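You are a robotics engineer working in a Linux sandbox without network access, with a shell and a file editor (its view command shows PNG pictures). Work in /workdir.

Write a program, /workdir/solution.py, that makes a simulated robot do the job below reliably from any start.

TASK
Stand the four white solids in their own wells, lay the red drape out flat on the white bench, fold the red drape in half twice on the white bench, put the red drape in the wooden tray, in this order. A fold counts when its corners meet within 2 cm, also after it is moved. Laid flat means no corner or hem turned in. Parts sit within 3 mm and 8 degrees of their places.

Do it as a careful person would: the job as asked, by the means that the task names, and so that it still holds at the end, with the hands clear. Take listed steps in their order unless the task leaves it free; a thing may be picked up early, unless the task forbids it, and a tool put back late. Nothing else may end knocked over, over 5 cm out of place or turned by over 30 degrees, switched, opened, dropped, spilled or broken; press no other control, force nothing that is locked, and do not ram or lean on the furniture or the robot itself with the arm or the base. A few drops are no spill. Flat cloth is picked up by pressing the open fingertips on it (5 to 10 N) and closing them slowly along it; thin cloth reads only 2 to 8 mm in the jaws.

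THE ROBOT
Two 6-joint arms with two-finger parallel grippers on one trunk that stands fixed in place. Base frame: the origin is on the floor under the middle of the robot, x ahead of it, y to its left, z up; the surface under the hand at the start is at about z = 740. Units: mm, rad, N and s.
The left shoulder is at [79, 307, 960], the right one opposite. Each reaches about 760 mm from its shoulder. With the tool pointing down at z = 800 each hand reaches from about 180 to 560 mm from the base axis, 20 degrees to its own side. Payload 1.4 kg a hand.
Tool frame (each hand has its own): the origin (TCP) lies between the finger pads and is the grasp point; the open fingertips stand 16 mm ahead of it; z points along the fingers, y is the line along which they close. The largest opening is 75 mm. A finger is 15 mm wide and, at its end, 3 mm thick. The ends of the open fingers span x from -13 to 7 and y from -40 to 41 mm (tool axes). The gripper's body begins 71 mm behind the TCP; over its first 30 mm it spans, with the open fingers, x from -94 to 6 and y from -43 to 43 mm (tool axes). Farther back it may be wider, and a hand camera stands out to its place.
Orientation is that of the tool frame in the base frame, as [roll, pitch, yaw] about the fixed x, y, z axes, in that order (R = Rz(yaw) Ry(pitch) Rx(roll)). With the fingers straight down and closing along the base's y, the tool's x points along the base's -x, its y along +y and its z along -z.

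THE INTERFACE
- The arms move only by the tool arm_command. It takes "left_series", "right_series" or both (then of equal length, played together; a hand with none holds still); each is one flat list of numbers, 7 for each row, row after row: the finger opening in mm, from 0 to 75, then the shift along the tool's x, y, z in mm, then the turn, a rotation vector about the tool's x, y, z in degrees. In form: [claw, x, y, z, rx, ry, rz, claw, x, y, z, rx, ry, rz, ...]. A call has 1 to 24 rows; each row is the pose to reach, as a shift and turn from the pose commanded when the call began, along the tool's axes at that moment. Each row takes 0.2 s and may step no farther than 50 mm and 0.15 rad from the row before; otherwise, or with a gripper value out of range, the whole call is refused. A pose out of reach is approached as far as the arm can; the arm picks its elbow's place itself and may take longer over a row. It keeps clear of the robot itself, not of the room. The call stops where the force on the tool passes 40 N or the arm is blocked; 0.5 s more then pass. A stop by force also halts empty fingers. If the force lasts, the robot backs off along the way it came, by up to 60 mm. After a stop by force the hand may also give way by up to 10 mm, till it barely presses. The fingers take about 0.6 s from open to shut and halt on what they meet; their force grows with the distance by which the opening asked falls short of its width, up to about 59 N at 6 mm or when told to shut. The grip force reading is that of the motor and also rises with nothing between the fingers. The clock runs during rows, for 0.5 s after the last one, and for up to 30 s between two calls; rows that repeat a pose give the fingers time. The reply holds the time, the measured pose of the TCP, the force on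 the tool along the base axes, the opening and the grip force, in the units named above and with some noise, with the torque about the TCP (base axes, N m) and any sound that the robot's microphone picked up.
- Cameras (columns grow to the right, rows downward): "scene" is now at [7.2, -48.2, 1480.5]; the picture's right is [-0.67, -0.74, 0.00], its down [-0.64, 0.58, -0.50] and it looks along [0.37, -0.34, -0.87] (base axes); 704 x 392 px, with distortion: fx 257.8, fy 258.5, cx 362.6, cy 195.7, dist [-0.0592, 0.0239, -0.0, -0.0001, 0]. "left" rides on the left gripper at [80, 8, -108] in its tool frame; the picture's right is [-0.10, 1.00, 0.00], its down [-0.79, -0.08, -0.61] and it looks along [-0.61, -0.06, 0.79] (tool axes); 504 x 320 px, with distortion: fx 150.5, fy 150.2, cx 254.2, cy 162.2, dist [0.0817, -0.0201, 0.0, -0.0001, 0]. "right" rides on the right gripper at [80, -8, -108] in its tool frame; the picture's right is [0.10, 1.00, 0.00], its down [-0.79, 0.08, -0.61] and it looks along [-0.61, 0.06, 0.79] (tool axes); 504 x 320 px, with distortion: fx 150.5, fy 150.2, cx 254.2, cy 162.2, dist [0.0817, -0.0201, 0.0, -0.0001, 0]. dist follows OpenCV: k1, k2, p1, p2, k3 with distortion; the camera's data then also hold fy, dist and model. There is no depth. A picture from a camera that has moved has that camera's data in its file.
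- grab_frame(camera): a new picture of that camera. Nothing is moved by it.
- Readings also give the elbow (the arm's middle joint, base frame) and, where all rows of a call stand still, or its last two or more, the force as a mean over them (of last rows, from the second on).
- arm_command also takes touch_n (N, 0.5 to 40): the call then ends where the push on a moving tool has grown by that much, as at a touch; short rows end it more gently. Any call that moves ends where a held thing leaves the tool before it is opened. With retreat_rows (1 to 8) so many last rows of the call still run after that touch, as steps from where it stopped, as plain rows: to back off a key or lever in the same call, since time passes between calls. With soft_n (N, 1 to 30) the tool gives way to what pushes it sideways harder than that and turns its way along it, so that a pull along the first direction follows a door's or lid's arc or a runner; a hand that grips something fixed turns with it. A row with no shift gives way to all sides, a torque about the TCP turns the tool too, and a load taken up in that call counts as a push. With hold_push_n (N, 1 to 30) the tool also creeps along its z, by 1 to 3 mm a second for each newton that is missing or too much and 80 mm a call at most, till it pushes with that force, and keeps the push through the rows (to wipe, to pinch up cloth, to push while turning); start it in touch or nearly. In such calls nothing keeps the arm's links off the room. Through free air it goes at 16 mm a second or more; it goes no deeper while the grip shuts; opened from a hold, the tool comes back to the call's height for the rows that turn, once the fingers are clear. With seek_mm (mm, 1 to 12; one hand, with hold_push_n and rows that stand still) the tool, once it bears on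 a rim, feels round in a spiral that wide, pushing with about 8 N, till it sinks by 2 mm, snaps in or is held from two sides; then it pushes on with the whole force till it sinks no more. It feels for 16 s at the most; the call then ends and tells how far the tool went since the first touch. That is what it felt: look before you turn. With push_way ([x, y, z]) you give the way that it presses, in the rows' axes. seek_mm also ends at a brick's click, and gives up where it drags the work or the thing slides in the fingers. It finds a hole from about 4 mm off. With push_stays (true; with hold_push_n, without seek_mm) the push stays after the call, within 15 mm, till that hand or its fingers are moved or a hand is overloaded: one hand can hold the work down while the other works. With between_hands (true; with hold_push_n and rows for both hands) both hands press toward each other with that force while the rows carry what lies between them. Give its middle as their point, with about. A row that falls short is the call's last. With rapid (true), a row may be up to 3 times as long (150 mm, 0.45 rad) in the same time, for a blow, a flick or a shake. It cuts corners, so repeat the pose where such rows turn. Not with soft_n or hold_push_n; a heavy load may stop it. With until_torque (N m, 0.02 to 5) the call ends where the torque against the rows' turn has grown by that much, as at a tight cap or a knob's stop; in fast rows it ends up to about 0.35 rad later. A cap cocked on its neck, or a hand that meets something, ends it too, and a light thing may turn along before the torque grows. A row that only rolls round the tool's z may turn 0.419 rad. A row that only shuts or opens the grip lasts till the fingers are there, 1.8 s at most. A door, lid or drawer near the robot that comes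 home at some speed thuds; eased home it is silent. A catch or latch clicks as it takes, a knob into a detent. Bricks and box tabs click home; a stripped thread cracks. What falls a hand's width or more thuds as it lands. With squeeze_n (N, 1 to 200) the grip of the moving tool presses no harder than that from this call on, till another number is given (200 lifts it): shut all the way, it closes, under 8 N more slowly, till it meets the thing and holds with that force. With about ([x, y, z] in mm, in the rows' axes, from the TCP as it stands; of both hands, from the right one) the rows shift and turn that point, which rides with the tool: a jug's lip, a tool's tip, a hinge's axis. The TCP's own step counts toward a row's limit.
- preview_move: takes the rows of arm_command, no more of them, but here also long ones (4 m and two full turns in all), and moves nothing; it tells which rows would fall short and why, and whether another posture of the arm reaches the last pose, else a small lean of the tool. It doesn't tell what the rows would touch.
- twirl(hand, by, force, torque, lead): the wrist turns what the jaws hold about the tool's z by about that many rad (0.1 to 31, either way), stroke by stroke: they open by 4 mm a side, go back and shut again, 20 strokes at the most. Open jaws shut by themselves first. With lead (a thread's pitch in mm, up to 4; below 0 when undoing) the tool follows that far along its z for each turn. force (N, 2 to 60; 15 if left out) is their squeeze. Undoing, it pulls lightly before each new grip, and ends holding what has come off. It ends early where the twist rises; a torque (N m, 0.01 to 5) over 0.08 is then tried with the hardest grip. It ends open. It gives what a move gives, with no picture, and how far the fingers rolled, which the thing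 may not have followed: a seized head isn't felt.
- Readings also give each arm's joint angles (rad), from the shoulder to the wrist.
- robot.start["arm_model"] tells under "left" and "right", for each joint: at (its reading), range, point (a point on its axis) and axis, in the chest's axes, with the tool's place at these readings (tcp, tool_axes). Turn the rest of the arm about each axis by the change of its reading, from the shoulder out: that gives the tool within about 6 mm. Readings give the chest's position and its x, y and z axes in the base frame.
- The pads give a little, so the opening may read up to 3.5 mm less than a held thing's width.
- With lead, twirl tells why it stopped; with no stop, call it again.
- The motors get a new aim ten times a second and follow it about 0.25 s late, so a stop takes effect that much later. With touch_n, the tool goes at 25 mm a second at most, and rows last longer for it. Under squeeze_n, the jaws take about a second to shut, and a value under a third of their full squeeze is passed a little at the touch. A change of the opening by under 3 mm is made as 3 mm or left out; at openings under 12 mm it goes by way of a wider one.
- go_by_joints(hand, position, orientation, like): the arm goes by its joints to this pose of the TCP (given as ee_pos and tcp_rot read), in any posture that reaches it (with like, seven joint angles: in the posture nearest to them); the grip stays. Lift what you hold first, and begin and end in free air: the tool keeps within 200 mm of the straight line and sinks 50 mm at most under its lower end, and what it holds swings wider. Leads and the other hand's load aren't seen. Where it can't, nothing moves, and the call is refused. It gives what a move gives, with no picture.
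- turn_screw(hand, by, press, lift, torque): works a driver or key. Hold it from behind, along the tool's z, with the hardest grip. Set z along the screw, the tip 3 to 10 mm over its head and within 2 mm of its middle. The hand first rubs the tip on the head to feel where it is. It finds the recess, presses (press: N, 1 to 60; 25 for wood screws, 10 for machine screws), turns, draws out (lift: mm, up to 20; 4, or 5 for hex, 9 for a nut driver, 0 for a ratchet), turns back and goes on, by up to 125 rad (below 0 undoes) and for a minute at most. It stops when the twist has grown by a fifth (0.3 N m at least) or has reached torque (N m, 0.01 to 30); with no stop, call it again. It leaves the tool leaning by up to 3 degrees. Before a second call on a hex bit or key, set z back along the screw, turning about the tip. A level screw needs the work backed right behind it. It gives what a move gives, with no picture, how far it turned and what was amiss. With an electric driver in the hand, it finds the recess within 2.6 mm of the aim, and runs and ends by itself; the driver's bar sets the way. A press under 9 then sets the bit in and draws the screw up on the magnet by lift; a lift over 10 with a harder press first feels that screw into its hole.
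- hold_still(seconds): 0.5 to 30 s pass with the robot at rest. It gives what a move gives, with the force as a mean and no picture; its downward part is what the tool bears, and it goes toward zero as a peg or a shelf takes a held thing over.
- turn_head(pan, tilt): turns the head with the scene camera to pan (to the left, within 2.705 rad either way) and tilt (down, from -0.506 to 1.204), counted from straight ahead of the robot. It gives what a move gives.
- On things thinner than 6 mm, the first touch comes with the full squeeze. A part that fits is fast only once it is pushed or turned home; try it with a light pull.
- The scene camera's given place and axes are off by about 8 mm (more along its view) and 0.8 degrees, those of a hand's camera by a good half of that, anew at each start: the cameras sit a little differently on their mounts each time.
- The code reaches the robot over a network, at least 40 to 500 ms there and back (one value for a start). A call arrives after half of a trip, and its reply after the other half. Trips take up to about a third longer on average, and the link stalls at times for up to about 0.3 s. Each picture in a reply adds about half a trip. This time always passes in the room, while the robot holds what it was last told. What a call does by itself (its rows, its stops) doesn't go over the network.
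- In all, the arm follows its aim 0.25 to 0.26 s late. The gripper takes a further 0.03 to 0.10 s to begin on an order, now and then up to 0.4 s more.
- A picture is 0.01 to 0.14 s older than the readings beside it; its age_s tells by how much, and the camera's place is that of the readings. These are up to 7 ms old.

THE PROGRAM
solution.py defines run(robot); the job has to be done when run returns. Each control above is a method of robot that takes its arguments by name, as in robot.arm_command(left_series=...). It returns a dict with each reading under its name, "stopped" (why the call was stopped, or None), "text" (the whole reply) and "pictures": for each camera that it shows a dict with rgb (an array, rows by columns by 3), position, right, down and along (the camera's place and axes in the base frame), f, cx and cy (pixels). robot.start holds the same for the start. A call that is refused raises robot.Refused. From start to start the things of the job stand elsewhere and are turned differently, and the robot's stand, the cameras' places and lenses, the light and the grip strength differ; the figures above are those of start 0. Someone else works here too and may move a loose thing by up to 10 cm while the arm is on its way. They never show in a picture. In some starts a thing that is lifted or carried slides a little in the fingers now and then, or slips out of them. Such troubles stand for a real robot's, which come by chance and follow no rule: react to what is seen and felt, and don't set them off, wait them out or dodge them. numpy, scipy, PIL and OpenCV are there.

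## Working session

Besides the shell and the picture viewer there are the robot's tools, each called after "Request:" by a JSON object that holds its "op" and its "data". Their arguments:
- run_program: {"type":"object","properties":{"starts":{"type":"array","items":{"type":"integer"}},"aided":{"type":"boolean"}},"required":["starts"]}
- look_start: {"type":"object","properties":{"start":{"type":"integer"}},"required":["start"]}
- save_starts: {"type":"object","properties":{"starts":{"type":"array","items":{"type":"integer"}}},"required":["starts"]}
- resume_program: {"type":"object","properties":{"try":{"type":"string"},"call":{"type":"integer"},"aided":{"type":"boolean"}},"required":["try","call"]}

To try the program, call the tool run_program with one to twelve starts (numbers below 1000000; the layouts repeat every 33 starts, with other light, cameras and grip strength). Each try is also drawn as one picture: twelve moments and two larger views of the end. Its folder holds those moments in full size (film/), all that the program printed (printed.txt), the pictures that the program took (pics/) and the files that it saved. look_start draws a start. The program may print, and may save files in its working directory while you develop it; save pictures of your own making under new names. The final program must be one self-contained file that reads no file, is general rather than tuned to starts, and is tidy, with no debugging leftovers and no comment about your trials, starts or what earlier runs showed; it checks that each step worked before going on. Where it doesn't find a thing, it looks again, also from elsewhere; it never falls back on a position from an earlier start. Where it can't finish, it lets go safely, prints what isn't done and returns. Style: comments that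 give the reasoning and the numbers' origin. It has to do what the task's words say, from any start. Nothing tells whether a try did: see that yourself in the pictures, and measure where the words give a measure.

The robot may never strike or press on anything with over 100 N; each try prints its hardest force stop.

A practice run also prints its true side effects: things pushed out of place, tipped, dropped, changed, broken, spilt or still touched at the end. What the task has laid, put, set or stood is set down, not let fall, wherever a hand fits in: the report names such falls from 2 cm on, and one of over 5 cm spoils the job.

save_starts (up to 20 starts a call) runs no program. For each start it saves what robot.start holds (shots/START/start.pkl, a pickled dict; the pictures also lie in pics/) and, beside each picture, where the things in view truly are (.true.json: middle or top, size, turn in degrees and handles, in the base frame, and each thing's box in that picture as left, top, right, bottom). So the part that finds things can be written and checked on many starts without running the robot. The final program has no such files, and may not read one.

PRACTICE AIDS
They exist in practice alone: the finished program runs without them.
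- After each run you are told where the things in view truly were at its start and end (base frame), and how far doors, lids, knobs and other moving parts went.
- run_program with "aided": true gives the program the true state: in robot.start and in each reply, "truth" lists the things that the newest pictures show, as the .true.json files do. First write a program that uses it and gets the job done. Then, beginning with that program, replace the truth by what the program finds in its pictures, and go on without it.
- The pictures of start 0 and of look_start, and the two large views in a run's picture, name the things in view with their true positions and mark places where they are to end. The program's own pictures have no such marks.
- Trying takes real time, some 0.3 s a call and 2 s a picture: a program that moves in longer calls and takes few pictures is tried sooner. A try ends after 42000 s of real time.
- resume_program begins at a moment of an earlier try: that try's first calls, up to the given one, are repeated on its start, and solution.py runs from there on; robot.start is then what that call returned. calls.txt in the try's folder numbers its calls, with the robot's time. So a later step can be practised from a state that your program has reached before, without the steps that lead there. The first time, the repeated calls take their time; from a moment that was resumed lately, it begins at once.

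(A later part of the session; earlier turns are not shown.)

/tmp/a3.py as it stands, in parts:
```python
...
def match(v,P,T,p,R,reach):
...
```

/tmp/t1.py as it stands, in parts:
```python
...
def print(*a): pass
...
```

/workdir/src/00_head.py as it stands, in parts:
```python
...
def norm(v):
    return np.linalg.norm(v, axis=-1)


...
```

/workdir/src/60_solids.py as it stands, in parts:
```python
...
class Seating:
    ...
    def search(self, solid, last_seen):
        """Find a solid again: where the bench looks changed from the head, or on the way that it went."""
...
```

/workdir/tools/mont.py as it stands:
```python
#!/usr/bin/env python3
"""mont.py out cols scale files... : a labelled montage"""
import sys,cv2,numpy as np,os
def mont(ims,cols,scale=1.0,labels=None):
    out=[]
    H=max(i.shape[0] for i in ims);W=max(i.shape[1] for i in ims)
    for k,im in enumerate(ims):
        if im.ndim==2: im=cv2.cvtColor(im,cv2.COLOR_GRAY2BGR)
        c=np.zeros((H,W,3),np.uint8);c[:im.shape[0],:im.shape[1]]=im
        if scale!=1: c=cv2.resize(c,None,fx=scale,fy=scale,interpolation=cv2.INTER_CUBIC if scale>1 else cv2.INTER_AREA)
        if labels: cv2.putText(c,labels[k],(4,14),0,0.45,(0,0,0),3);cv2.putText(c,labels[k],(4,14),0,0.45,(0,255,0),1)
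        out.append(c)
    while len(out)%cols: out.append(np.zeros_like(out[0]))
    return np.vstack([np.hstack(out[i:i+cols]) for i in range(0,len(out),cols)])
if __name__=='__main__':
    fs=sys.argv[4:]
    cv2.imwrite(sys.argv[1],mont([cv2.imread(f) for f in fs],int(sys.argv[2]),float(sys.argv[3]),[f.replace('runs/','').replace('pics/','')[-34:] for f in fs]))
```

```bash
cd /workdir && cat src/60_solids.py; awk '/check six-sided/{f=1} f' runs/165_start67/log.txt | cut -c1-170 | head -70
```

```text
# --------------------------------------------------------- seating the solids

SOLIDS = [CUBE, HEXAGON, CYLINDER, BALL]  # the round ones last: they leave the fingers most choice
PAD = np.array([-2.0, 0.0, 5.0])  # the point between the pads that is put on a solid's axis
WELL_DEPTH = 16.0
BALL_SINKS = 24.0 - np.sqrt(24.0 ** 2 - 17.0 ** 2)  # it rests on its well's rim
DIP = np.radians(12)  # a tilt that lets a corner of the foot some 5 mm into the well


def grip_pose(solid, lean):
    """The tool's pose with the pads on a ball's middle or on the upper half of a prism."""
    R = solid.R @ tool_turn(0, lean)
    rise = 0.0 if solid.name == BALL.name else 0.22 * solid.height
    return solid.place(rise * UP) - R @ PAD, R


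def seated_pose(shape, holder):
    sinks = BALL_SINKS if shape.name == BALL.name else WELL_DEPTH
    return shape.at(holder.place(WELLS[shape.name][0] + (shape.height / 2 - sinks) * UP), holder.R)


def holds(arm, solid):
    return arm.claw == 0 and -5 < arm.width - solid.across < 1.5


class Seating:
    """The first step: each solid into its well."""

    def __init__(self, cell):
        self.cell = cell
        self.faint = set()  # the names of the solids that a hand's camera has missed although they were there
        self.relayed = set()

    def run(self):
        cell = self.cell
        self.locate(SOLIDS, [cell.board.p], 190)
        # Beyond 660 mm a well takes a lean so flat that the hand's camera meets the bench.
        beyond = norm((cell.holder.p - cell.nearest_arm(cell.holder.p).shoulder)[:2]) + 54 - 660
        if beyond > 0:
            self.fetch_holder(np.clip(beyond + 15, 25, 70))
        self.finish()

    def finish(self):
        """Go on till every solid is seen to sit in its well."""
        cell = self.cell
        for _ in range(20):
            if len(cell.seated) == len(SOLIDS):
                self.check()
                if len(cell.seated) == len(SOLIDS):
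                    return
            self.next_move()
        raise Failed("the solids would not all go into their wells")

    def others(self, *solids):
        """What may hide a part of these solids."""
        names = [solid.name for solid in solids]
        return [other for other in (self.cell.holder, *self.cell.solids.values()) if other.name not in names]

    def locate(self, shapes, places, radius):
        """Look for solids round one place after the other, then at the likeliest one from new sides."""
        cell, views, found = self.cell, [[] for _ in places], [[(0.0, None)] for _ in places]

        def weakest(i):
            return min(map(first, found[i]))

        for visit in range(len(places) + 2):
            i = visit if visit < len(places) else max(range(len(places)), key=weakest)
            views[i] += cell.inspect(cell.nearest_arm(places[i]), at_height(places[i], BENCH_Z + 35), 260, 5)
            floors = [0.0, HOLDER.height] if len(shapes) == 1 and cell.holder.gap(places[i]) < radius else [0.0]
            if views[i]:
                found[i] = find_solids(shapes, views[i], places[i], radius, floors, self.others(*shapes))
                print("locate", places[i][:2], *["%.2f %s" % (s, (miss(b) or "")[9:]) for s, b in found[i]])  # dev
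            # The more views agree, the less likely is a fit by chance.
            if weakest(i) > (0.45 if visit == i else 0.3):
                break
        best = max(range(len(places)), key=weakest)
        if weakest(best) < 0.2:
            raise Failed("a solid is nowhere to be seen")
        cell.solids.update({solid.name: solid for _, solid in found[best]})

    def search(self, solid, last_seen):
        """Find a solid again: where the bench looks changed from the head, or on the way that it went."""
        cell, way = self.cell, np.array([solid.p, last_seen + 1]) * [1, 1, 0]
        cell.seated.discard(solid.name)
        view = cell.glance()
        ratio = np.log((view.grey + 0.05) / (cell.first_glance.grey + 0.05))
        changed = (abs(ratio - np.median(ratio)) > 0.08) & view.white & view.open & cell.first_glance.open
        change = cv2.GaussianBlur(from_above(view, changed, BENCH_Z + 15), (0, 0), 20 / MAP_STEP)
        change[cell.edge_gap(MAP) < 10] = 0
        for known in [other.p for other in self.others(solid, HOLDER)] + cell.vacated:
            change[norm((MAP - known)[..., :2]) < 55] = 0
        change /= 1 + (segment_distance(MAP, *way) / 200) ** 2
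        places = []
        while change.max() > 0.08 and len(places) < 3:
            places.append(MAP[np.unravel_index(change.argmax(), change.shape)])
            print("search", solid.name, places[-1], "%.2f" % change.max())  # dev
            change[norm(MAP - places[-1]) < 120] = 0
        for place in np.linspace(*way, 5):
            places += [place] * all(norm(place - p) > 100 for p in places)
        places.sort(key=lambda place: segment_distance(place, *way) > 110)
        self.locate([solid], [at_height(p, BENCH_Z + 20) for p in places], 120)
        if norm(cell.solids[solid.name].p - solid.p) < 10:
            self.faint.add(solid.name)

    def easiest(self, arm, solid, lean, spare):
        """Which of a solid's twins is the easiest to hold with that lean and spare opening."""
        cell, balls = self.cell, hand_balls(solid.across + spare)
        obstacles = cell.obstacles(but=solid)
        # Judged 3 mm higher: it does no harm if the fingertips touch down beside the solid.
        return max(((cell.ease(arm, *grip_pose(twin.raised(3), lean), balls, obstacles), twin)
                    for twin in solid.twins()), key=first)

    def plan(self, solid, goal):
        """The ease, arm, lean and twins of the easiest way to bring solid to goal in one grip."""
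        plans = [(-np.inf,)]
        for arm in self.cell.arms:
            for lean in [0.0] if solid.name == BALL.name else LEANS:
                put, end = self.easiest(arm, goal, lean, 12)
                if put > max(plans, key=first)[0]:
                    take, start = self.easiest(arm, solid, lean, 22)
                    plans.append((min(take, put), arm, lean, start, end))
        return max(plans, key=first)

    def relay(self, solid, goal):
        """A plan that stands the solid on a free spot from where one grip gets it to goal."""
        cell, plans = self.cell, [(-np.inf,)]
        spots = (MAP[::14, ::14] + (BENCH_Z + 5) * UP).reshape(-1, 3)
        room = np.min([thing.gap(spots) for thing in cell.obstacles()] + [cell.edge_gap(spots)], 0)
        spots = spots[(room > 60) & (spots[:, 0] > 240)]
        shoulders = [cell.nearest_arm(p).shoulder for p in (solid.p, goal.p)]
        strain = np.max([abs(norm(spots - shoulder) - 450) for shoulder in shoulders], 0)
        for spot in spots[np.argsort(strain)[:12]]:
            facing = heading(spot - shoulders[1]) + cell.chance.uniform(-0.4, 0.4)
            stand = solid.at(at_height(spot, BENCH_Z + solid.height / 2), rz(facing))
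            ease, *way = self.plan(solid, stand)
            plans.append((min(ease, self.plan(stand, goal)[0]), *way))
            if plans[-1][0] > 3 * EASY:
                break
        return max(plans, key=first)

    def next_move(self):
        cell = self.cell
        waiting = [solid for solid in cell.solids.values() if solid.name not in cell.seated]
        for solid in waiting:
            goal = seated_pose(solid, cell.holder)
            ways = [(*self.plan(solid, goal), self.insert)]
            # A ball that is put down may roll away.
            if ways[0][0] < EASY or ways[0][0] < 2 * EASY and solid.name not in (BALL.name, *self.relayed):
                ways.append((*self.relay(solid, goal), self.set_down))
                self.relayed.add(solid.name)
            ease, *way = max(ways, key=first)
            print(solid.name, way[-1].__name__, ["%.2f" % w[0] for w in ways], way[1:] and (way[0].hand, round(np.degrees(way[1]))), "call", SPY[0].calls)  # dev
            if ease > EASY:
                return self.transfer(*way)
        self.fetch_holder(40)

    def fetch_holder(self, distance):
        """Pull the holder toward the nearer arm, by the way that leaves it the most room."""
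        cell = self.cell
        toward = heading(cell.nearest_arm(cell.holder.p).shoulder - cell.holder.p)
        goals = [cell.holder.at(cell.holder.p + distance / np.cos(aside) * level(toward + aside))
                 for aside in (0, -0.3, 0.3, -0.6, 0.6)]
        loose = [thing for thing in cell.obstacles(but=HOLDER) if thing.name not in cell.seated]
        cell.shift(cell.holder, max(goals, key=lambda goal: min(15, room_round(goal, loose))))

    def transfer(self, arm, lean, start, end, finish):
        """Move one solid; after a mishap, put it back or find out where it has got to."""
        cell, held = self.cell, None
        cell.park([other for other in cell.arms if other is not arm])
        try:
            start, held = self.take(arm, start, lean)
            try:
                cell.move(arm, *grip_pose(start.raised(LIFT), lean), step=15, rest=0)
                finish(arm, held, end)
                cell.vacated.append(start.p)
            except Failed as trouble:
                if not holds(arm, held):
                    raise
                print(f"Putting the {start.name} back: {trouble}.")
                self.set_down(arm, held, start)
                cell.glance()
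        except Failed as trouble:
            print(f"Looking for the {start.name} again: {trouble}.")
            last_seen = arm.pose[0] if held else start.p
            cell.let_go([arm], OPEN)
            self.search(start, last_seen)

    def take(self, arm, solid, lean):
        """Look at a solid again on the way down and grip it; gives its pose, and that in the hand."""
        cell, others, views = self.cell, self.others(solid), []
        cell.travel(arm, *grip_pose(solid.raised(LIFT), lean), claw=solid.across + 22, rest=3)
        for height in (35, 10):
            views.append(cell.look(arm))
            fit = fit_solid(solid, views, others, (5, 5, 1.5, 0, 0, 0.04))
            print("   look", solid.name, "%.2f" % solid_score(fit, views, others, unseen=0.6)[0], miss(fit))  # dev
            if solid_score(fit, views, others, unseen=0.6)[0] > 0.3:
                solid = fit
            elif solid.name not in self.faint:
                raise Failed("it is not where it was seen")
            cell.move(arm, *grip_pose(solid.raised(height), lean), step=12, rest=3)
            if height == 10 and arm.pose[0][2] > arm.goal[0][2] + 8:
                raise Failed("a finger has landed on it")
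            cell.settle([arm])
        cell.move(arm, *grip_pose(solid, lean), step=4, rest=1)
        cell.stay([arm], 4, claw=0.0)
        if not holds(arm, solid):
            raise Failed(f"the fingers read {arm.width:.0f} mm on it")
        held = solid.within(*arm.pose)
        # The pads have centred it and squared it up.
        return solid, held.at(held.p * [1, 0, 1], tool_turn(0, lean).T)

    def in_hand(self, arm, held):
        """A view from the hand, and the held solid's pose in the hand as that shows it.

        A solid slides downward, if at all. One view hardly tells a turn between
        the pads from a shift, so a turn is believed only if it fits clearly better.
        """
        if not holds(arm, held):
            raise Failed("it has slipped out")
        view = self.cell.look(arm)
        expected = held.carried_by(*view.tool)
        slides = -np.arange(0, 25.0)[:, None] * UP
        scores = solid_score(expected, [view], shifts=slides, blur=1.2) + 0.004 * slides[:, 2]
        slid = fit_solid(expected.at(expected.p + slides[scores.argmax()]), [view], (), (0.7, 0.7, 2, 0, 0, 0))
        fits = [(max(solid_score(slid, [view])[0] + 0.15, 0.62), slid)]
        for angle in np.radians([-30, -15, 0, 15, 30]):
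            turned = held.at(held.p - PAD).carried_by(PAD, ry(angle)).carried_by(*view.tool)
            turned = fit_solid(turned, [view], (), (2, 0.3, 2, 0, 0.1, 0), (7, 5, 4, 3, 2, 2), view.tool[1])
            fits.append((solid_score(turned, [view])[0], turned))
        fit = max(fits, key=first)[1]
        print("   held", np.array([f[0] for f in fits]) * 10, fit.p - expected.p, miss(fit)); show(view, [fit, expected], "held")  # dev
        return view, fit.within(*view.tool)

    def set_down(self, arm, held, goal):
        cell = self.cell
        cell.travel(arm, *held.carrier(goal.raised(LIFT)), CLEAR_Z + 10, rest=3)
        _, held = self.in_hand(arm, held)
        cell.move(arm, *held.carrier(goal.raised(12)), step=15)
        cell.move(arm, *held.carrier(goal), step=3, push=-2 * UP)
        cell.solids[held.name] = goal.at(at_height(held.carried_by(*arm.pose).p, goal.p[2]))
        cell.let_go([arm], held.across + 14)

    def insert(self, arm, held, goal):
        """Bring the held solid over its well, look at both, put it in and check that it has sunk."""
        cell, seat, height = self.cell, goal.within(self.cell.holder.p, self.cell.holder.R), LIFT
        for _ in range(10):
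            if cell.ease(arm, *held.carrier(goal.raised(15)), hand_balls(held.across), self.others(held)) < 0:
                raise Failed("its well is out of reach now")
            pose = held.carrier(goal.raised(height))
            cell.play({arm: arm.swing(*pose, CLEAR_Z + 10) if height == LIFT else arm.line(*pose, 15)}, rest=3)
            view, held = self.in_hand(arm, held)
            if not cell.refind(cell.holder, view, [held.carried_by(*view.tool)]) and height == LIFT:
                cell.glance()
                cell.travel(arm, *pose, CLEAR_Z + 10, rest=0)
            old, goal = goal, seat.carried_by(cell.holder.p, cell.holder.R)
            if norm(goal.p - old.p) > 15:
                height = LIFT
            elif height == LIFT:
                height = WELL_DEPTH + 25
            else:
                self.lower_into_well(arm, held, goal)
                off = held.carried_by(*arm.pose).p - goal.p
                print("   down", off, arm.force)  # dev
                if off[2] < 7 and norm(off[:2]) < 9:
                    cell.solids[held.name] = goal
                    cell.seated.add(held.name)
                    return cell.let_go([arm], held.across + 14)
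                height = LIFT
        raise Failed("it does not go into its well")

    def lower_into_well(self, arm, held, goal):
        """Dip a corner of the foot into the well, slide it to the well's corner and stand it up.

        The well's walls then guide the soft wrist, which can't be aimed to the 1 mm they leave.
        """
        cell = self.cell
        obstacles, balls = cell.obstacles(but=held), hand_balls(held.across)

        def tipped(way, beyond, height, tilt):
            """The tool's pose with the foot's corner at way so far beyond and above the well's."""
            R = turn_matrix(tilt * np.cross(UP, unit(goal.R @ way))) @ goal.R
            foot = way - held.height / 2 * UP
            corner = goal.place(foot + beyond * unit(way)) + (WELL_DEPTH + height) * UP
            return held.carrier(goal.at(corner - R @ foot, R))

        if held.name == BALL.name:
            cell.move(arm, *held.carrier(goal.raised(12)), step=6)
            cell.settle([arm])
        else:
            way = max(held.corners[:held.sides] * [1, 1, 0],
                      key=lambda way: cell.ease(arm, *tipped(way, 0, -5, DIP), balls, obstacles)
                      + cell.chance.uniform(0, 0.1))
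            cell.move(arm, *tipped(way, -9, 9, DIP), step=12)
            cell.settle([arm])
            for *stage, side_push in ((-8, -5, DIP, 0), (5, -9, DIP, 1), (3, -WELL_DEPTH, 0, 1)):
                cell.play({arm: arm.line(*tipped(way, *stage), step=8, rows=5)}, rest=0,
                          push=side_push * unit(goal.R @ way) - 1.5 * UP)
        cell.play({arm: arm.line(*held.carrier(goal), rows=4)}, push=-2 * UP)

    def check(self):
        """Look at the filled holder; a solid that doesn't sit in its well is taken up again."""
        cell = self.cell
        views = cell.inspect(cell.nearest_arm(cell.holder.p), cell.holder.p + 30 * UP, 230, 4)
        holder = fit_solid(cell.holder, views, self.others(HOLDER), (5, 5, 2, 0, 0, 0.05), edges=wood_edges)
        for solid in self.others(HOLDER):
            seat, others = seated_pose(solid, holder), self.others(solid)
            tilt = 0.0 if solid.name == BALL.name else 0.1
            fit = fit_solid(seat, views, others, (3, 3, 3, tilt, tilt, 0))
            print("check", solid.name, "%.2f" % solid_score(fit, views, others, unseen=0.6)[0], fit.p - seat.p, miss(fit))  # dev
            if (solid_score(fit, views, others, unseen=0.6)[0] < 0.2 or norm(fit.p - seat.p) > 6
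                    or fit.R[2, 2] < np.cos(np.radians(6))):
                print(f"The {solid.name} does not sit in its well.")
                cell.seated.discard(solid.name)
                cell.solids[solid.name] = fit
check six-sided prism 0.80 [-0.4  0.1  0.1] vs truth [0.2 4.  0.3] tilt 0/0
check cylinder -0.06 [-0.7 -0.9 -0.4] vs truth [-13.5  13.2  -5.4] tilt 1/131
The cylinder does not sit in its well.
check ball 0.55 [-0.8  0.3  0.1] vs truth [-0.4  4.8  0.2] tilt 0/41
cylinder insert ['0.99'] ('left', 15) call 288
   look cylinder -0.28 vs truth [-13.2  12.8  -5.2] tilt 1/131
Looking for the cylinder again: it is not where it was seen.
   refind holder 0.85 vs truth [-0.2  3.5  2.3] tilt 0/0
   refind tray 0.89 vs truth [0.3 1.1 2.8] tilt 0/0
search cylinder [489. 534.   0.] 0.80
search cylinder [321. 597.   0.] 0.50
search cylinder [366. 468.   0.] 0.50
locate [489. 534.] 0.18 [-45.8 107.  -17.4] tilt 90/131
locate [366. 468.] 0.18 [-228.  -129.2  -20.9] tilt 90/131
locate [321. 597.] 0.18 [-261.8  184.6   -8.3] tilt 21/131
locate [366. 468.] 0.16 [-228.1 -129.4  -20.7] tilt 90/131
locate [321. 597.] 0.10 [-228.   104.3  -18.5] tilt 90/131
Giving this up: a solid is nowhere to be seen.
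Traceback (most recent call last):
  File "solution.py", line 1607, in transfer
    start, held = self.take(arm, start, lean)
                  ~~~~~~~~~^^^^^^^^^^^^^^^^^^
  File "solution.py", line 1635, in take
    raise Failed("it is not where it was seen")
<run_path>.Failed: it is not where it was seen

During handling of the above exception, another exception occurred:

Traceback (most recent call last):
  File "solution.py", line 3207, in run
    part()
    ~~~~^^
  File "solution.py", line 3176, in work
    self.seating.run()
    ~~~~~~~~~~~~~~~~^^
  File "solution.py", line 1477, in run
    self.finish()
    ~~~~~~~~~~~^^
  File "solution.py", line 1487, in finish
    self.next_move()
    ~~~~~~~~~~~~~~^^
  File "solution.py", line 1590, in next_move
    return self.transfer(*way)
           ~~~~~~~~~~~~~^^^^^^
  File "solution.py", line 1622, in transfer
    self.search(start, last_seen)
    ~~~~~~~~~~~^^^^^^^^^^^^^^^^^^
  File "solution.py", line 1537, in search
    self.locate([solid], [at_height(p, BENCH_Z + 20) for p in places], 120)
    ~~~~~~~~~~~^^^^^^^^^^^^^^^^^^^^^^^^^^^^^^^^^^^^^^^^^^^^^^^^^^^^^^^^^^^^
  File "solution.py", line 1514, in locate
    raise Failed("a solid is nowhere to be seen")
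<run_path>.Failed: a solid is nowhere to be seen

Not done: stand the solids in their wells; lay the drape out flat; fold the drape twice; put the drape in the tray.
DONE 0 calls 346
real 649 cpu 31
```

```bash
cd /workdir && awk '/check cube/{exit} {print}' runs/165_start67/log.txt | grep -v refind | cut -c1-170 | tail -60; ls runs/165_start67 | head -100 | paste -sd' '
```

```text
   held [6.9 1.7 5.6 7.8 3.2 1.5] [-0.7  0.6 -0.7] vs truth [-0.9  4.6 -1.2] tilt 1/1
   held [9.8 7.4 6.  7.3 8.2 1.9] [ 0.1  0.1 -1.7] vs truth [ 0.1  4.7 -3.1] tilt 1/2
   down [ 2.5  0.3 15.1] [1.8 5.4 2.7]
   held [9.  0.3 5.8 5.1 1.1 0.8] [-0.2  0.2 -3.7] vs truth [ 0.2  3.4 -2.5] tilt 1/3
   held [9.6 7.7 6.3 8.1 8.  2. ] [ 0.1 -0.  -0.9] vs truth [ 0.6  5.  -2.8] tilt 1/4
   down [-1.7  0.1 -3.1] [ 5.   5.6 -0.9]
six-sided prism insert ['0.95'] ('left', 30) call 81
   look six-sided prism -0.16 vs truth [-65.1 -50.    5. ] tilt 13/0
Looking for the six-sided prism again: it is not where it was seen.
search six-sided prism [318. 603.   0.] 0.82
search six-sided prism [405. 687.   0.] 0.47
search six-sided prism [546. 522.   0.] 0.16
locate [318. 603.] 0.65 [-2.2  3.4  1.4] tilt 0/0
six-sided prism insert ['0.95'] ('left', 30) call 98
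   look six-sided prism 0.78 vs truth [-1.2  4.9  1.4] tilt 0/0
   look six-sided prism 0.75 vs truth [-0.5  6.5  0.6] tilt 0/0
   held [7.8 0.2 5.2 6.9 4.1 2.9] [0.3 0.4 0.5] vs truth [-0.   6.8  1.3] tilt 1/1
   held [ 6.2 -0.2  3.2  4.9  2.1 -1.8] [ 0.3  0.5 -0.1] vs truth [1.1 6.3 1.8] tilt 1/1
   down [-0.6 -1.   4.2] [6.7 5.1 1.3]
cylinder insert ['0.73'] ('left', -50) call 123
   look cylinder 0.52 vs truth [ 2.4  5.4 -2.4] tilt 90/90
   look cylinder 0.46 vs truth [ 2.9  4.7 -2.1] tilt 90/90
  ! stopped in row 6 (left hand): the held thing left the tool; the commanded pose is now the measured one [0]
Looking for the cylinder again: it has slipped out.
search cylinder [390. 447.   0.] 0.83
search cylinder [321. 597.   0.] 0.53
search cylinder [540. 630.   0.] 0.44
locate [390. 447.] 0.64 [-1.2  3.5 -0.7] tilt 90/90
cylinder insert ['0.86'] ('left', -50) call 156
   look cylinder 0.52 vs truth [ 0.1  4.3 -0.4] tilt 90/90
   look cylinder 0.54 vs truth [ 3.2  4.2 -1.3] tilt 90/90
   held [ 7.9  1.6  2.2  7.2  5.6 -0.2] [ 0.4 -0.4 -2.5] vs truth [-1.4  4.2 -3.1] tilt 2/178
   held [8.3 2.5 2.9 8.1 7.4 8.4] [ 9.5 -8.3  1.8] vs truth [ 8.9 -3.1 -0.5] tilt 23/178
   down [ 4.1 -3.2  9. ] [-5.4 -5.3  4.2]
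   held [ 9.7  7.5  7.   8.2  4.  -0.1] [-0.4  0.1 -0.7] vs truth [ 6.6 -3.8 -7.2] tilt 0/156
   held [9.9 7.5 7.1 8.4 3.9 0.7] [-0.   0.1  0.3] vs truth [ 7.8 -2.8 -6.7] tilt 1/156
   down [ 6.1 -4.8  7.2] [ 1.7 -1.5  3.8]
   held [9.9 7.6 7.1 8.4 2.1 0.8] [-0.  -0.1 -0.1] vs truth [ 7.3 -3.2 -7.8] tilt 0/156
   held [9.9 7.3 7.  8.4 4.  0.6] [ 0.1  0.1 -0. ] vs truth [ 8.  -2.5 -6.9] tilt 1/156
   down [ 5.3 -3.7  9.1] [-3.9 -6.1  4.5]
   held [10.   7.4  7.   8.5  1.4  0.9] [-0.1  0.1 -0.2] vs truth [ 6.5 -1.8 -5.7] tilt 0/158
   held [9.9 6.8 7.  8.4 3.9 0.2] [ 0.1  0.1 -0.4] vs truth [ 6.7 -1.1 -5.5] tilt 1/158
   down [ 4.9 -2.9  9. ] [-4.8 -6.2  5.1]
   held [9.9 7.5 7.  8.4 2.  0.9] [-0.1 -0.1  0. ] vs truth [ 6.1 -1.8 -5.7] tilt 0/157
   held [9.5 6.8 6.5 7.6 3.2 0. ] [-0.2  0.4 -1.5] vs truth [ 5.6  0.2 -3. ] tilt 1/161
   down [ 7.3 -6.2  9.3] [ 3.1 -1.4  5.2]
Putting the cylinder back: it does not go into its well.
   held [6.2 1.5 3.9 4.7 5.4 2.2] [ 0.4  0.1 -0.8] vs truth [-1.7  4.   2.3] tilt 88/97
cylinder insert ['0.86'] ('left', -50) call 231
   look cylinder 0.46 vs truth [-0.3  3.9 -0.6] tilt 90/90
   look cylinder 0.41 vs truth [ 1.7  4.  -2.1] tilt 90/90
   held [7.8 1.5 1.9 5.5 4.2 6. ] [ 0.5 -0.1 -4.3] vs truth [-1.   5.4 -3.5] tilt 1/178
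   held [8.1 2.1 2.2 8.2 6.8 8.2] [ 9.1 -7.7  1.3] vs truth [ 9.2 -1.6 -2.9] tilt 21/178
   down [ 5.9 -5.   6.9] [2.7 1.1 5.3]
ball insert ['0.68'] ('left', 0) call 258
   look ball 0.96 vs truth [-2.8  3.2 -0.3] tilt 8/0
   look ball 0.89 vs truth [-2.1  3.4 -0.4] tilt 8/0
   held [7.1 5.7 5.7 5.7 5.7 5.7] [0.2 0.2 0.6] vs truth [-0.4  6.3  1.4] tilt 31/39
   held [6.2 3.8 3.8 3.8 3.8 3.9] [ 0.1  0.1 -0.1] vs truth [-0.1  7.1  1.3] tilt 31/38
   down [-1.8  0.8  2.6] [-1.2 -1.   5.4]
calls.txt dbg_060_held.jpg dbg_060_held.pkl dbg_062_held.jpg dbg_062_held.pkl dbg_070_held.jpg dbg_070_held.pkl dbg_072_held.jpg dbg_072_held.pkl dbg_110_held.jpg dbg_110_held.pkl dbg_112_held.jpg dbg_112_held.pkl dbg_170_held.jpg dbg_170_held.pkl dbg_172_held.jpg dbg_172_held.pkl dbg_182_held.jpg dbg_182_held.pkl dbg_184_held.jpg dbg_184_held.pkl dbg_193_held.jpg dbg_193_held.pkl dbg_195_held.jpg dbg_195_held.pkl dbg_203_held.jpg dbg_203_held.pkl dbg_205_held.jpg dbg_205_held.pkl dbg_213_held.jpg dbg_213_held.pkl dbg_215_held.jpg dbg_215_held.pkl dbg_224_held.jpg dbg_224_held.pkl dbg_247_held.jpg dbg_247_held.pkl dbg_249_held.jpg dbg_249_held.pkl dbg_271_held.jpg dbg_271_held.pkl dbg_273_held.jpg dbg_273_held.pkl film film.png log.txt pics printed.txt solution.py texts.txt
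```

```bash
cd /workdir && cat src/45_find_solids.py
```

```text
# -------------------------------------------------------- finding the solids
# White on a white bench, the solids show only by their shading. A pose is
# therefore judged by how well its edges lie along edges in several views.

LEAN_ON_BOARD = np.radians(15)  # the tilt of a solid with one side of its foot on the board


def edge_evidence(view, blur):
    """Per pixel: an edge's doubled direction and clearness, a colour no solid has, free sight."""
    if blur not in view.evidence:
        image = cv2.GaussianBlur(np.log(view.colour + 0.3), (0, 0), blur)
        gx, gy = (cv2.Sobel(image, -1, i, 1 - i, scale=1 / 8) for i in (1, 0))
        xx, yy, xy = (gx * gx).mean(2), (gy * gy).mean(2), (gx * gy).mean(2)
        # Weak edges count as much as strong ones, unless they are grain or a strong one's flank.
        scale = 0.5 * (xx + yy + cv2.GaussianBlur(xx + yy, (0, 0), 2 * blur)) + 0.008 ** 2
        coloured = view.wood | view.red | view.blue | (view.grey < 0.15)
        layers = (xx - yy) / scale, 2 * xy / scale, 0.8 * coloured + 0.2 * ~view.white, view.open
        view.evidence[blur] = np.float32(np.dstack(layers) * view.open[..., None])
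    return view.evidence[blur]


def seen_edges(solid, view, others, outline_only=False):
    points, along, out = solid.edges(view.p, outline_only) @ solid.R.T
    points += solid.p
    free = (points - view.p) @ view.R[:, 2] > 20
    for other in others:
        free &= ~other.hides(view.p, points)
    return points[free], *view.normals(points[free], along[free], out[free])


def solid_score(solid, views, others=(), shifts=np.zeros((1, 3)), blur=0.6, unseen=0.0):
    """How well the solid fits at each shift: about 0 by chance, 1 for clear edges all round.

    The less the views show of it, the nearer the score comes to unseen.
    """
    total, count = 8.0 * len(views) * unseen, 8.0 * len(views)
    for view in views:
        points, _, normal = seen_edges(solid, view, others)
        if len(points):
            uv = view.pixel(np.float32((points - view.p) @ view.R) + np.float32(shifts @ view.R)[:, None])
            evidence = edge_evidence(view, blur)
            on, within = sample(evidence, uv), sample(evidence, uv - np.float32(2.5 * normal))
            nx, ny = normal.T
            total = total + on[..., 0] @ (nx * nx - ny * ny) + on[..., 1] @ (2 * nx * ny)
            total = total - 1.5 * within[..., 2].sum(1)
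            count = count + on[..., 3].sum(1)
    return total / count * np.ones(len(shifts))


def any_edges(solid, view, others, reach):
    """A solid's edge points, their normals in a view, the way to the nearest edges, and weights."""
    points, uv, normal = seen_edges(solid, view, others)
    if len(points):
        distance, strength = view.seek_edges(uv, normal, None, reach)
        yield points, normal, distance, sample(view.open, uv) * strength / (strength + 0.03)


def wood_edges(thing, view, others, reach):
    """Like any_edges, but for the holder or the tray."""
    for match in wood_matches(view, thing, reach):
        points, free = thing.place(match.points), np.ones(len(match.points), bool)
        for other in others:
            free &= ~other.hides(view.p, points)
        yield points, match.normal, -match.misses(), 1.0 * free


def fit_solid(solid, views, others=(), spread=(15, 15, 4, 0, 0, 0.3), reaches=(4, 3, 3, 2, 2, 2),
              axes=np.eye(3), edges=any_edges):
    """The solid drawn onto the nearest edges; spread says how freely it may shift and turn in axes."""
    start, freedom, x = solid, np.kron(np.eye(2), axes) * spread, np.zeros(6)
    for reach in reaches:
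        hessian, gradient = np.eye(6), -x
        for view in views:
            for points, normal, distance, weight in edges(solid, view, others, reach):
                weight = weight / (1 + (3 * distance / reach) ** 2)
                pull = (view.project(points + np.eye(3)[:, None]) - view.project(points)) * normal
                rows = np.hstack([pull.sum(2).T, np.cross(points - solid.p, pull.sum(2).T)]) @ freedom
                hessian += rows.T @ (weight[:, None] * rows)
                gradient = gradient + rows.T @ (weight * distance)
        x = x + np.linalg.solve(hessian, gradient)
        shift, turn = np.split(freedom @ x, 2)
        solid = start.at(start.p + shift, turn_matrix(turn) @ start.R)
    return solid


def refind_wood(thing, view, others):
    """The holder or the tray as a view shows it, also if it was moved; None if it isn't seen."""
    def fitted(p, yaw):
        fit = fit_solid(thing.at(at_height(p, thing.rest_z), rz(yaw)), [view], others,
                        (15, 15, 1, 0.004, 0.004, 0.2), (7, 5, 4, 3, 2, 2), edges=wood_edges)
        _, _, distance, weight = next(wood_edges(fit, view, others, 2))
        uv = seen_edges(fit, view, others, outline_only=True)[1]
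        visible = sample(view.open & ~view.red, uv).sum() if len(uv) else 0
        return weight @ (abs(distance) < 1.2) / (visible + 10), fit

    share, fit = fitted(thing.p, thing.yaw)
    if share < 0.55:
        wood, bare = (from_above(view, mask, thing.rest_z) for mask in (view.wood, view.white))
        wood[norm((MAP - thing.p)[..., :2]) > thing.across * 0.7 + 120] = 0
        found = find_square(thing, wood - bare / 4, -wood)[0]
        again = fitted(found.p, thing.yaw + wrap(found.yaw - thing.yaw, np.pi / 2))
        if again[0] > share + 0.05:
            share, fit = again
    print("   refind", thing.name, "%.2f" % share, miss(fit))  # dev
    return fit if share > 0.33 else None


def resting_turns(shape):
    """The ways that a shape can rest on something level, with the height of its middle."""
    yaws = [0.0] if shape.round else np.radians(np.arange(0, 360 / shape.sides, 15))
    turns = [(rz(yaw), shape.height / 2) for yaw in yaws]
    if shape.height > shape.across:
        turns += [(rz(yaw) @ rx(np.pi / 2), shape.across / 2) for yaw in np.radians(np.arange(0, 180, 15))]
    return turns


def rough_poses(shape, views, centre, radius, floors, others, count=8):
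    """The best few resting poses on a 5 mm grid round centre, at those heights above the bench."""
    cells = np.mgrid[-40:41:5, -40:41:5, 0:1].reshape(3, -1).T
    n = np.ceil((radius - 40) / 85)
    tiles = [t for t in np.mgrid[-n:n + 1, -n:n + 1, 0:1].reshape(3, -1).T * 85 if norm(t) < radius + 30]
    found = []
    for (R, height), tile, floor in itertools.product(resting_turns(shape), tiles, floors):
        # Half the board's thickness is near enough for both the bench and the board.
        solid = shape.at(at_height(centre + tile, BENCH_Z + floor + BOARD.height / 2 + height), R)
        scores = solid_score(solid, views, shifts=cells, blur=1.2)
        for other in others:
            scores -= other.gap(solid.p + cells) < 15
        found += [(scores[i], solid.at(solid.p + cells[i])) for i in np.argsort(-scores)[:3]]
    best = []
    for _, solid in sorted(found, key=lambda pair: -pair[0]):
        if all(norm(solid.p - b.p) > 12 or abs(solid.R[:, 2] @ b.R[:, 2]) < 0.7 for b in best):
            best.append(solid)
            if len(best) == count:
                break
    return best


def fitted_poses(solid, views, others=()):
    """Scored fits that begin at a rough pose, level or leaning any way over the board's edge."""
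    fit = fit_solid(solid, views, others)
    fits = [(solid_score(fit, views, others)[0], fit)]
    if solid.R[2, 2] > 0.9 and solid.name != BALL.name:
        for way in np.radians(np.arange(0, 360, 60)):
            R = turn_matrix(LEAN_ON_BOARD * level(way)) @ solid.R
            leaning = solid.at(solid.p + 0.35 * solid.height * (UP - R[:, 2]), R)
            fit = fit_solid(leaning, views, others, (15, 15, 3, 0.2, 0.2, 0.3))
            if abs(np.arccos(fit.R[2, 2]) - LEAN_ON_BOARD) < np.radians(7):
                fits.append((solid_score(fit, views, others)[0] - 0.02, fit))
    return fits


def find_solids(shapes, views, centre, radius, floors, others):
    """The best set of poses, one for each shape and none inside another, with their scores."""
    options = []
    for shape in shapes:
        rough = rough_poses(shape, views, centre, radius, floors, others)
        options.append([max(fitted_poses(r, views, others), key=lambda pair: pair[0]) for r in rough])

    def merit(choice):
        clashes = sum(norm(a[1].p - b[1].p) < 40 for a, b in itertools.combinations(choice, 2))
        return sum(score for score, _ in choice) - clashes

    return max(itertools.product(*options), key=merit)
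```

```bash
cd /workdir && python3 - <<'E'
from PIL import Image
ims=[Image.open(f'runs/165_start67/dbg_{n}_held.jpg') for n in ('170','172','184')]
print(ims[0].size)
w,h=ims[0].size
o=Image.new('RGB',(1500,500))
for i,im in enumerate(ims): o.paste(im.crop((w//2-200,h//2-230,w//2+200,h//2+170)).resize((500,500)),(500*i,0))
o.save('v/a.png')
E
grep -h "held \[" runs/1[0-9][0-9]_start*/log.txt runs/[0-9][0-9]_start*/log.txt 2>/dev/null | python3 -c "
import sys,re
n=0
for l in sys.stdin:
    m=re.match(r'\s*held \[(.*?)\] \[(.*?)\] vs truth \[(.*?)\] tilt (\d+)/(\d+)',l)
    if not m: continue
    s=[float(x) for x in m[1].split()]; n+=1
    if len(s)==6 and max(s[1:])>s[0]: print(l.rstrip())
print(n)"
```

```text
(1008, 640)
   held [6.9 1.7 5.6 7.8 3.2 1.5] [-0.7  0.6 -0.7] vs truth [-0.9  4.6 -1.2] tilt 1/1
   held [8.3 2.5 2.9 8.1 7.4 8.4] [ 9.5 -8.3  1.8] vs truth [ 8.9 -3.1 -0.5] tilt 23/178
   held [8.1 2.1 2.2 8.2 6.8 8.2] [ 9.1 -7.7  1.3] vs truth [ 9.2 -1.6 -2.9] tilt 21/178
   held [7.  6.  4.8 7.1 7.4 2.3] [-0.   0.   0.8] vs truth [-0.7  2.6  0.2] tilt 2/1
   held [7.  0.2 0.  7.7 3.7 1.9] [ 0.2 -1.7 -0.8] vs truth [-2.8  4.2 -2.3] tilt 1/2
   held [ 6.9 -0.9  7.9  7.6  2.8  0.7] [1.1 0.6 0.2] vs truth [3.7 1.7 2.1] tilt 4/1
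   held [7.6 2.1 9.  8.5 5.1 2.3] [1.1 1.2 0.2] vs truth [5.4 3.3 0.4] tilt 4/1
   held [ 6.2 -0.9  6.6  6.2 -0.6 -1.7] [ 3.3  1.  -0.4] vs truth [ 6.2  2.1 -0.1] tilt 1/1
135
```

View /workdir/v/a.png

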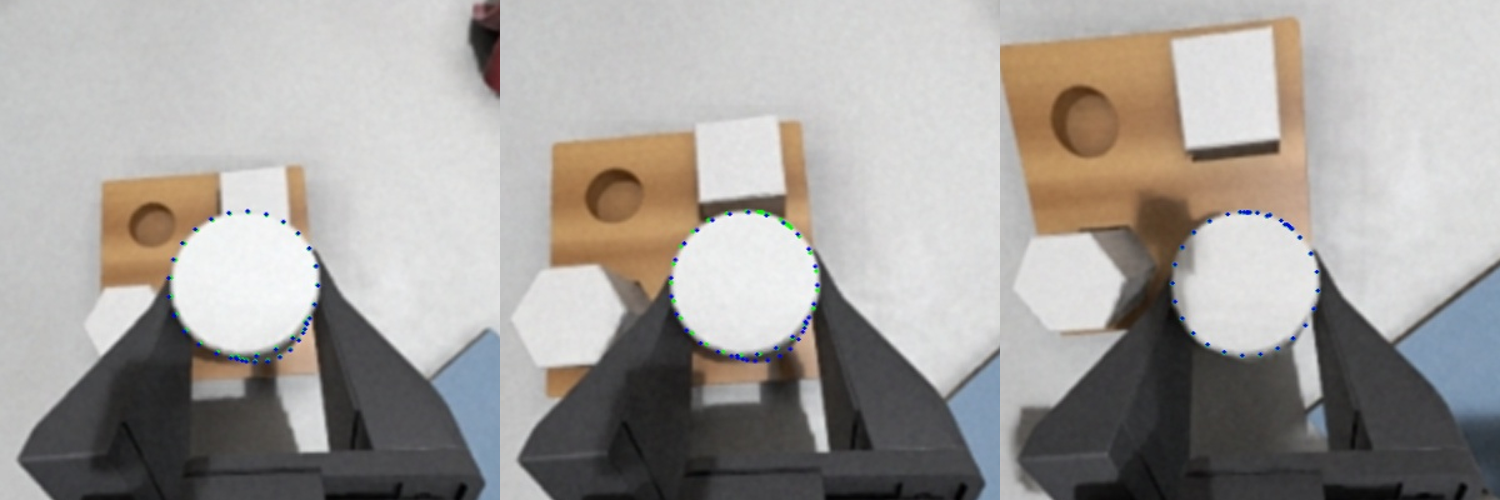

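```bash
cd /workdir && grep -h "^   down" runs/*/log.txt | python3 -c "
import sys,re,numpy as np
v=np.array([[float(x) for x in re.search(r'\[(.*?)\]',l)[1].split()] for l in sys.stdin])
xy=np.linalg.norm(v[:,:2],axis=1); print(len(v))
for a,b in sorted(zip(v[:,2],xy))[-32:]: print('%.1f/%.1f'%(a,b),end=' ')
print(); print(np.sort(xy[v[:,2]<7])[-10:])"; cat tools/cells.py tools/lib.py | head -60; ls runs/165_start67/pics | sed -n 1,400p | tail -60 | paste -sd' '; grep -n "grab\|hold" runs/165_start67/calls.txt | awk '$1>270 && $1<300' | cut -c1-100; ls runs | paste -sd' ' | cut -c1-600
```

```text
193
6.8/2.7 6.9/6.8 6.9/7.7 7.2/7.8 9.0/5.2 9.0/5.7 9.1/6.5 9.3/9.6 11.5/6.6 12.2/1.3 12.7/4.0 12.7/5.1 12.8/6.0 12.9/2.1 13.0/1.2 13.0/5.7 13.0/6.3 13.0/7.0 13.4/2.9 13.6/1.3 13.8/3.3 13.9/3.9 14.1/1.2 14.3/6.7 14.9/2.7 15.1/2.5 15.2/9.1 15.3/3.4 15.8/2.1 16.1/1.3 19.1/14.4 20.1/8.0 
[4.70956474 4.83321839 5.42033209 5.85234996 5.85491247 5.88217647
 6.15223537 6.64003012 6.77421582 7.73369252]
"""cell_of(layout): a Cell with the true furnishing and the solids seated; draw(cells): plan pictures"""
exec(open('/workdir/tools/lib.py').read())
KNOWN=pickle.load(open('/workdir/tools/known.pkl','rb'))
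KNOWN[4]['parts board']=dict(centre=[559,122,747],yaw=45)
for s,y in ((8,240),(13,140),(14,140),(15,140),(28,240)): KNOWN[s]['white bench']=dict(top=[496,y,740],yaw=90)
class R0: pass
class _S: calls=0
SPY=[_S]
def cell_of(s):
    r=R0(); r.start=pickle.load(open(f'/workdir/shots/{s}/start.pkl','rb')); c=Cell(r); T=KNOWN[s]
    f=lambda sh,n: sh.at(at_height(T[n]['centre'],sh.p[2]),rz(np.radians(T[n]['yaw'])))
    c.holder,c.tray,c.board=f(HOLDER,'wooden holder'),f(TRAY,'wooden tray'),f(BOARD,'parts board')
    b=T['white bench']; c.bench=BENCH.at(b['top'],rz(np.radians(b['yaw']-90)))
    for sh in SOLIDS: c.solids[sh.name]=seated_pose(sh,c.holder); c.seated.add(sh.name)
    return c
def plan_picture(c,extra=(),lines=(),k=0.3):
    im=np.full((int(1150*k),int(1700*k),3),255,np.uint8)
    px=lambda P: np.int32(np.c_[(850-np.reshape(P,(-1,3))[:,1])*k,(1000-np.reshape(P,(-1,3))[:,0])*k])
    box=lambda t,col,w=1: cv2.polylines(im,[px(t.place(t.corners[:t.sides]))],True,col,w,cv2.LINE_AA)
    cv2.fillPoly(im,[px([[-80,-410,0],[150,-410,0],[150,410,0],[-80,410,0]])],(220,220,220))
    for t,col in ((c.bench,(0,0,0)),(c.holder,(0,140,220)),(c.tray,(0,140,220)),(c.board,(220,100,0))): box(t,col)
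    for t,col in extra: box(t,col)
    for P in lines: cv2.polylines(im,[px(P)],False,(200,0,200),1,cv2.LINE_AA)
    return im
"""Loads the src modules for offline work."""
import glob,pickle,sys,json,time
sys.path.insert(0,'/workdir/tools')
from mont import mont
for _f in sorted(glob.glob('/workdir/src/[0-9]*.py')): exec(compile(open(_f).read(),_f,'exec'))
np.set_printoptions(precision=2,suppress=True,linewidth=170)
def bgr(v,scale=1):
    im=(np.clip(v.colour[...,::-1]*215,0,255)).astype(np.uint8)
    return cv2.resize(im,None,fx=scale,fy=scale,interpolation=cv2.INTER_CUBIC) if scale!=1 else im.copy()
def dots(im,uv,scale=1,col=(0,255,0),r=1):
    for u in np.asarray(uv).reshape(-1,2):
        if abs(u).max()<5000: cv2.circle(im,tuple(int(round(16*((x+.5)*scale-.5))) for x in u),int(16*r),col,-1,cv2.LINE_AA,4)
    return im
def load_survey(f):
    st,out=pickle.load(open(f,'rb'))
    arms={h:Arm(h,st) for h in SIDE};cams={h:Camera(h,st,arms.get(h)) for h in ('scene','left','right')}
    V=[];T={t['name']:t for t in st['truth']}
    for o in out:
        if o['cam'] in arms: arms[o['cam']].drag=o['drag'];arms[o['cam']].width=75
        V.append(View(cams[o['cam']],o['pic']));T.update(o['truth'])
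    return V,T,arms,cams

SHAPES={s.name:s for s in (CUBE,HEXAGON,CYLINDER,BALL,HOLDER,TRAY,BOARD)}
def show(*a,**k): pass
def miss(*a): return ''
def load_dbg(f):
    d=pickle.load(open(f,'rb')); v=View.__new__(View); v.__dict__.update(d['view']); v.colour=v.colour.astype(np.float32); v.grey=v.colour.mean(2); v.bench=v.open&v.white&(v.grey>0.38)
    return v,[SHAPES[n].at(p,R) for n,p,R in d['things'] if n in SHAPES],d['points'],d['truth']
323_left.json 323_left.png 325_left.json 325_left.png 327_left.json 327_left.png 329_left.json 329_left.png 335_scene.json 335_scene.png 337_left.json 337_left.png 339_left.json 339_left.png 341_left.json 341_left.png 343_left.json 343_left.png 345_left.json 345_left.png 347_left.json 347_left.png 349_left.json 349_left.png 352_left.json 352_left.png 354_left.json 354_left.png 356_left.json 356_left.png 358_left.json 358_left.png 360_left.json 360_left.png 362_left.json 362_left.png 364_left.json 364_left.png 366_left.json 366_left.png 368_left.json 368_left.png 371_left.json 371_left.png 373_left.json 373_left.png 375_left.json 375_left.png 377_left.json 377_left.png 379_left.json 379_left.png 381_left.json 381_left.png 383_left.json 383_left.png 385_left.json 385_left.png 388_left.json 388_left.png
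28:28 60.4 s grab_frame
271:271 487.4 s grab_frame
273:273 489.8 s grab_frame
282:282 505.3 s grab_frame
284:284 509.3 s grab_frame
286:286 512.7 s grab_frame
288:288 515.6 s grab_frame
290:290 519.6 s grab_frame
295:295 527.9 s grab_frame
297:297 532.6 s grab_frame
299:299 535.4 s grab_frame
004_start3 005_start3 005_start34 005_start40 005_start45 006_start3 006_start34 007_start3 008_start3 008_start36 008_start69 009_start3 009_start36 010_start3 011_start3 012_start0 012_start1 012_start11 012_start12 012_start17 012_start18 012_start2 012_start24 012_start27 012_start30 012_start32 012_start9 013_start0 013_start1 013_start11 013_start17 013_start18 013_start2 013_start27 013_start32 013_start9 014_start22 014_start38 014_start64 014_start9 015_start21 015_start3 015_start4 016_start21 017_start4 018_start21 019_start21 019_start4 020_start21 020_start4 021_start1 021_start21
```

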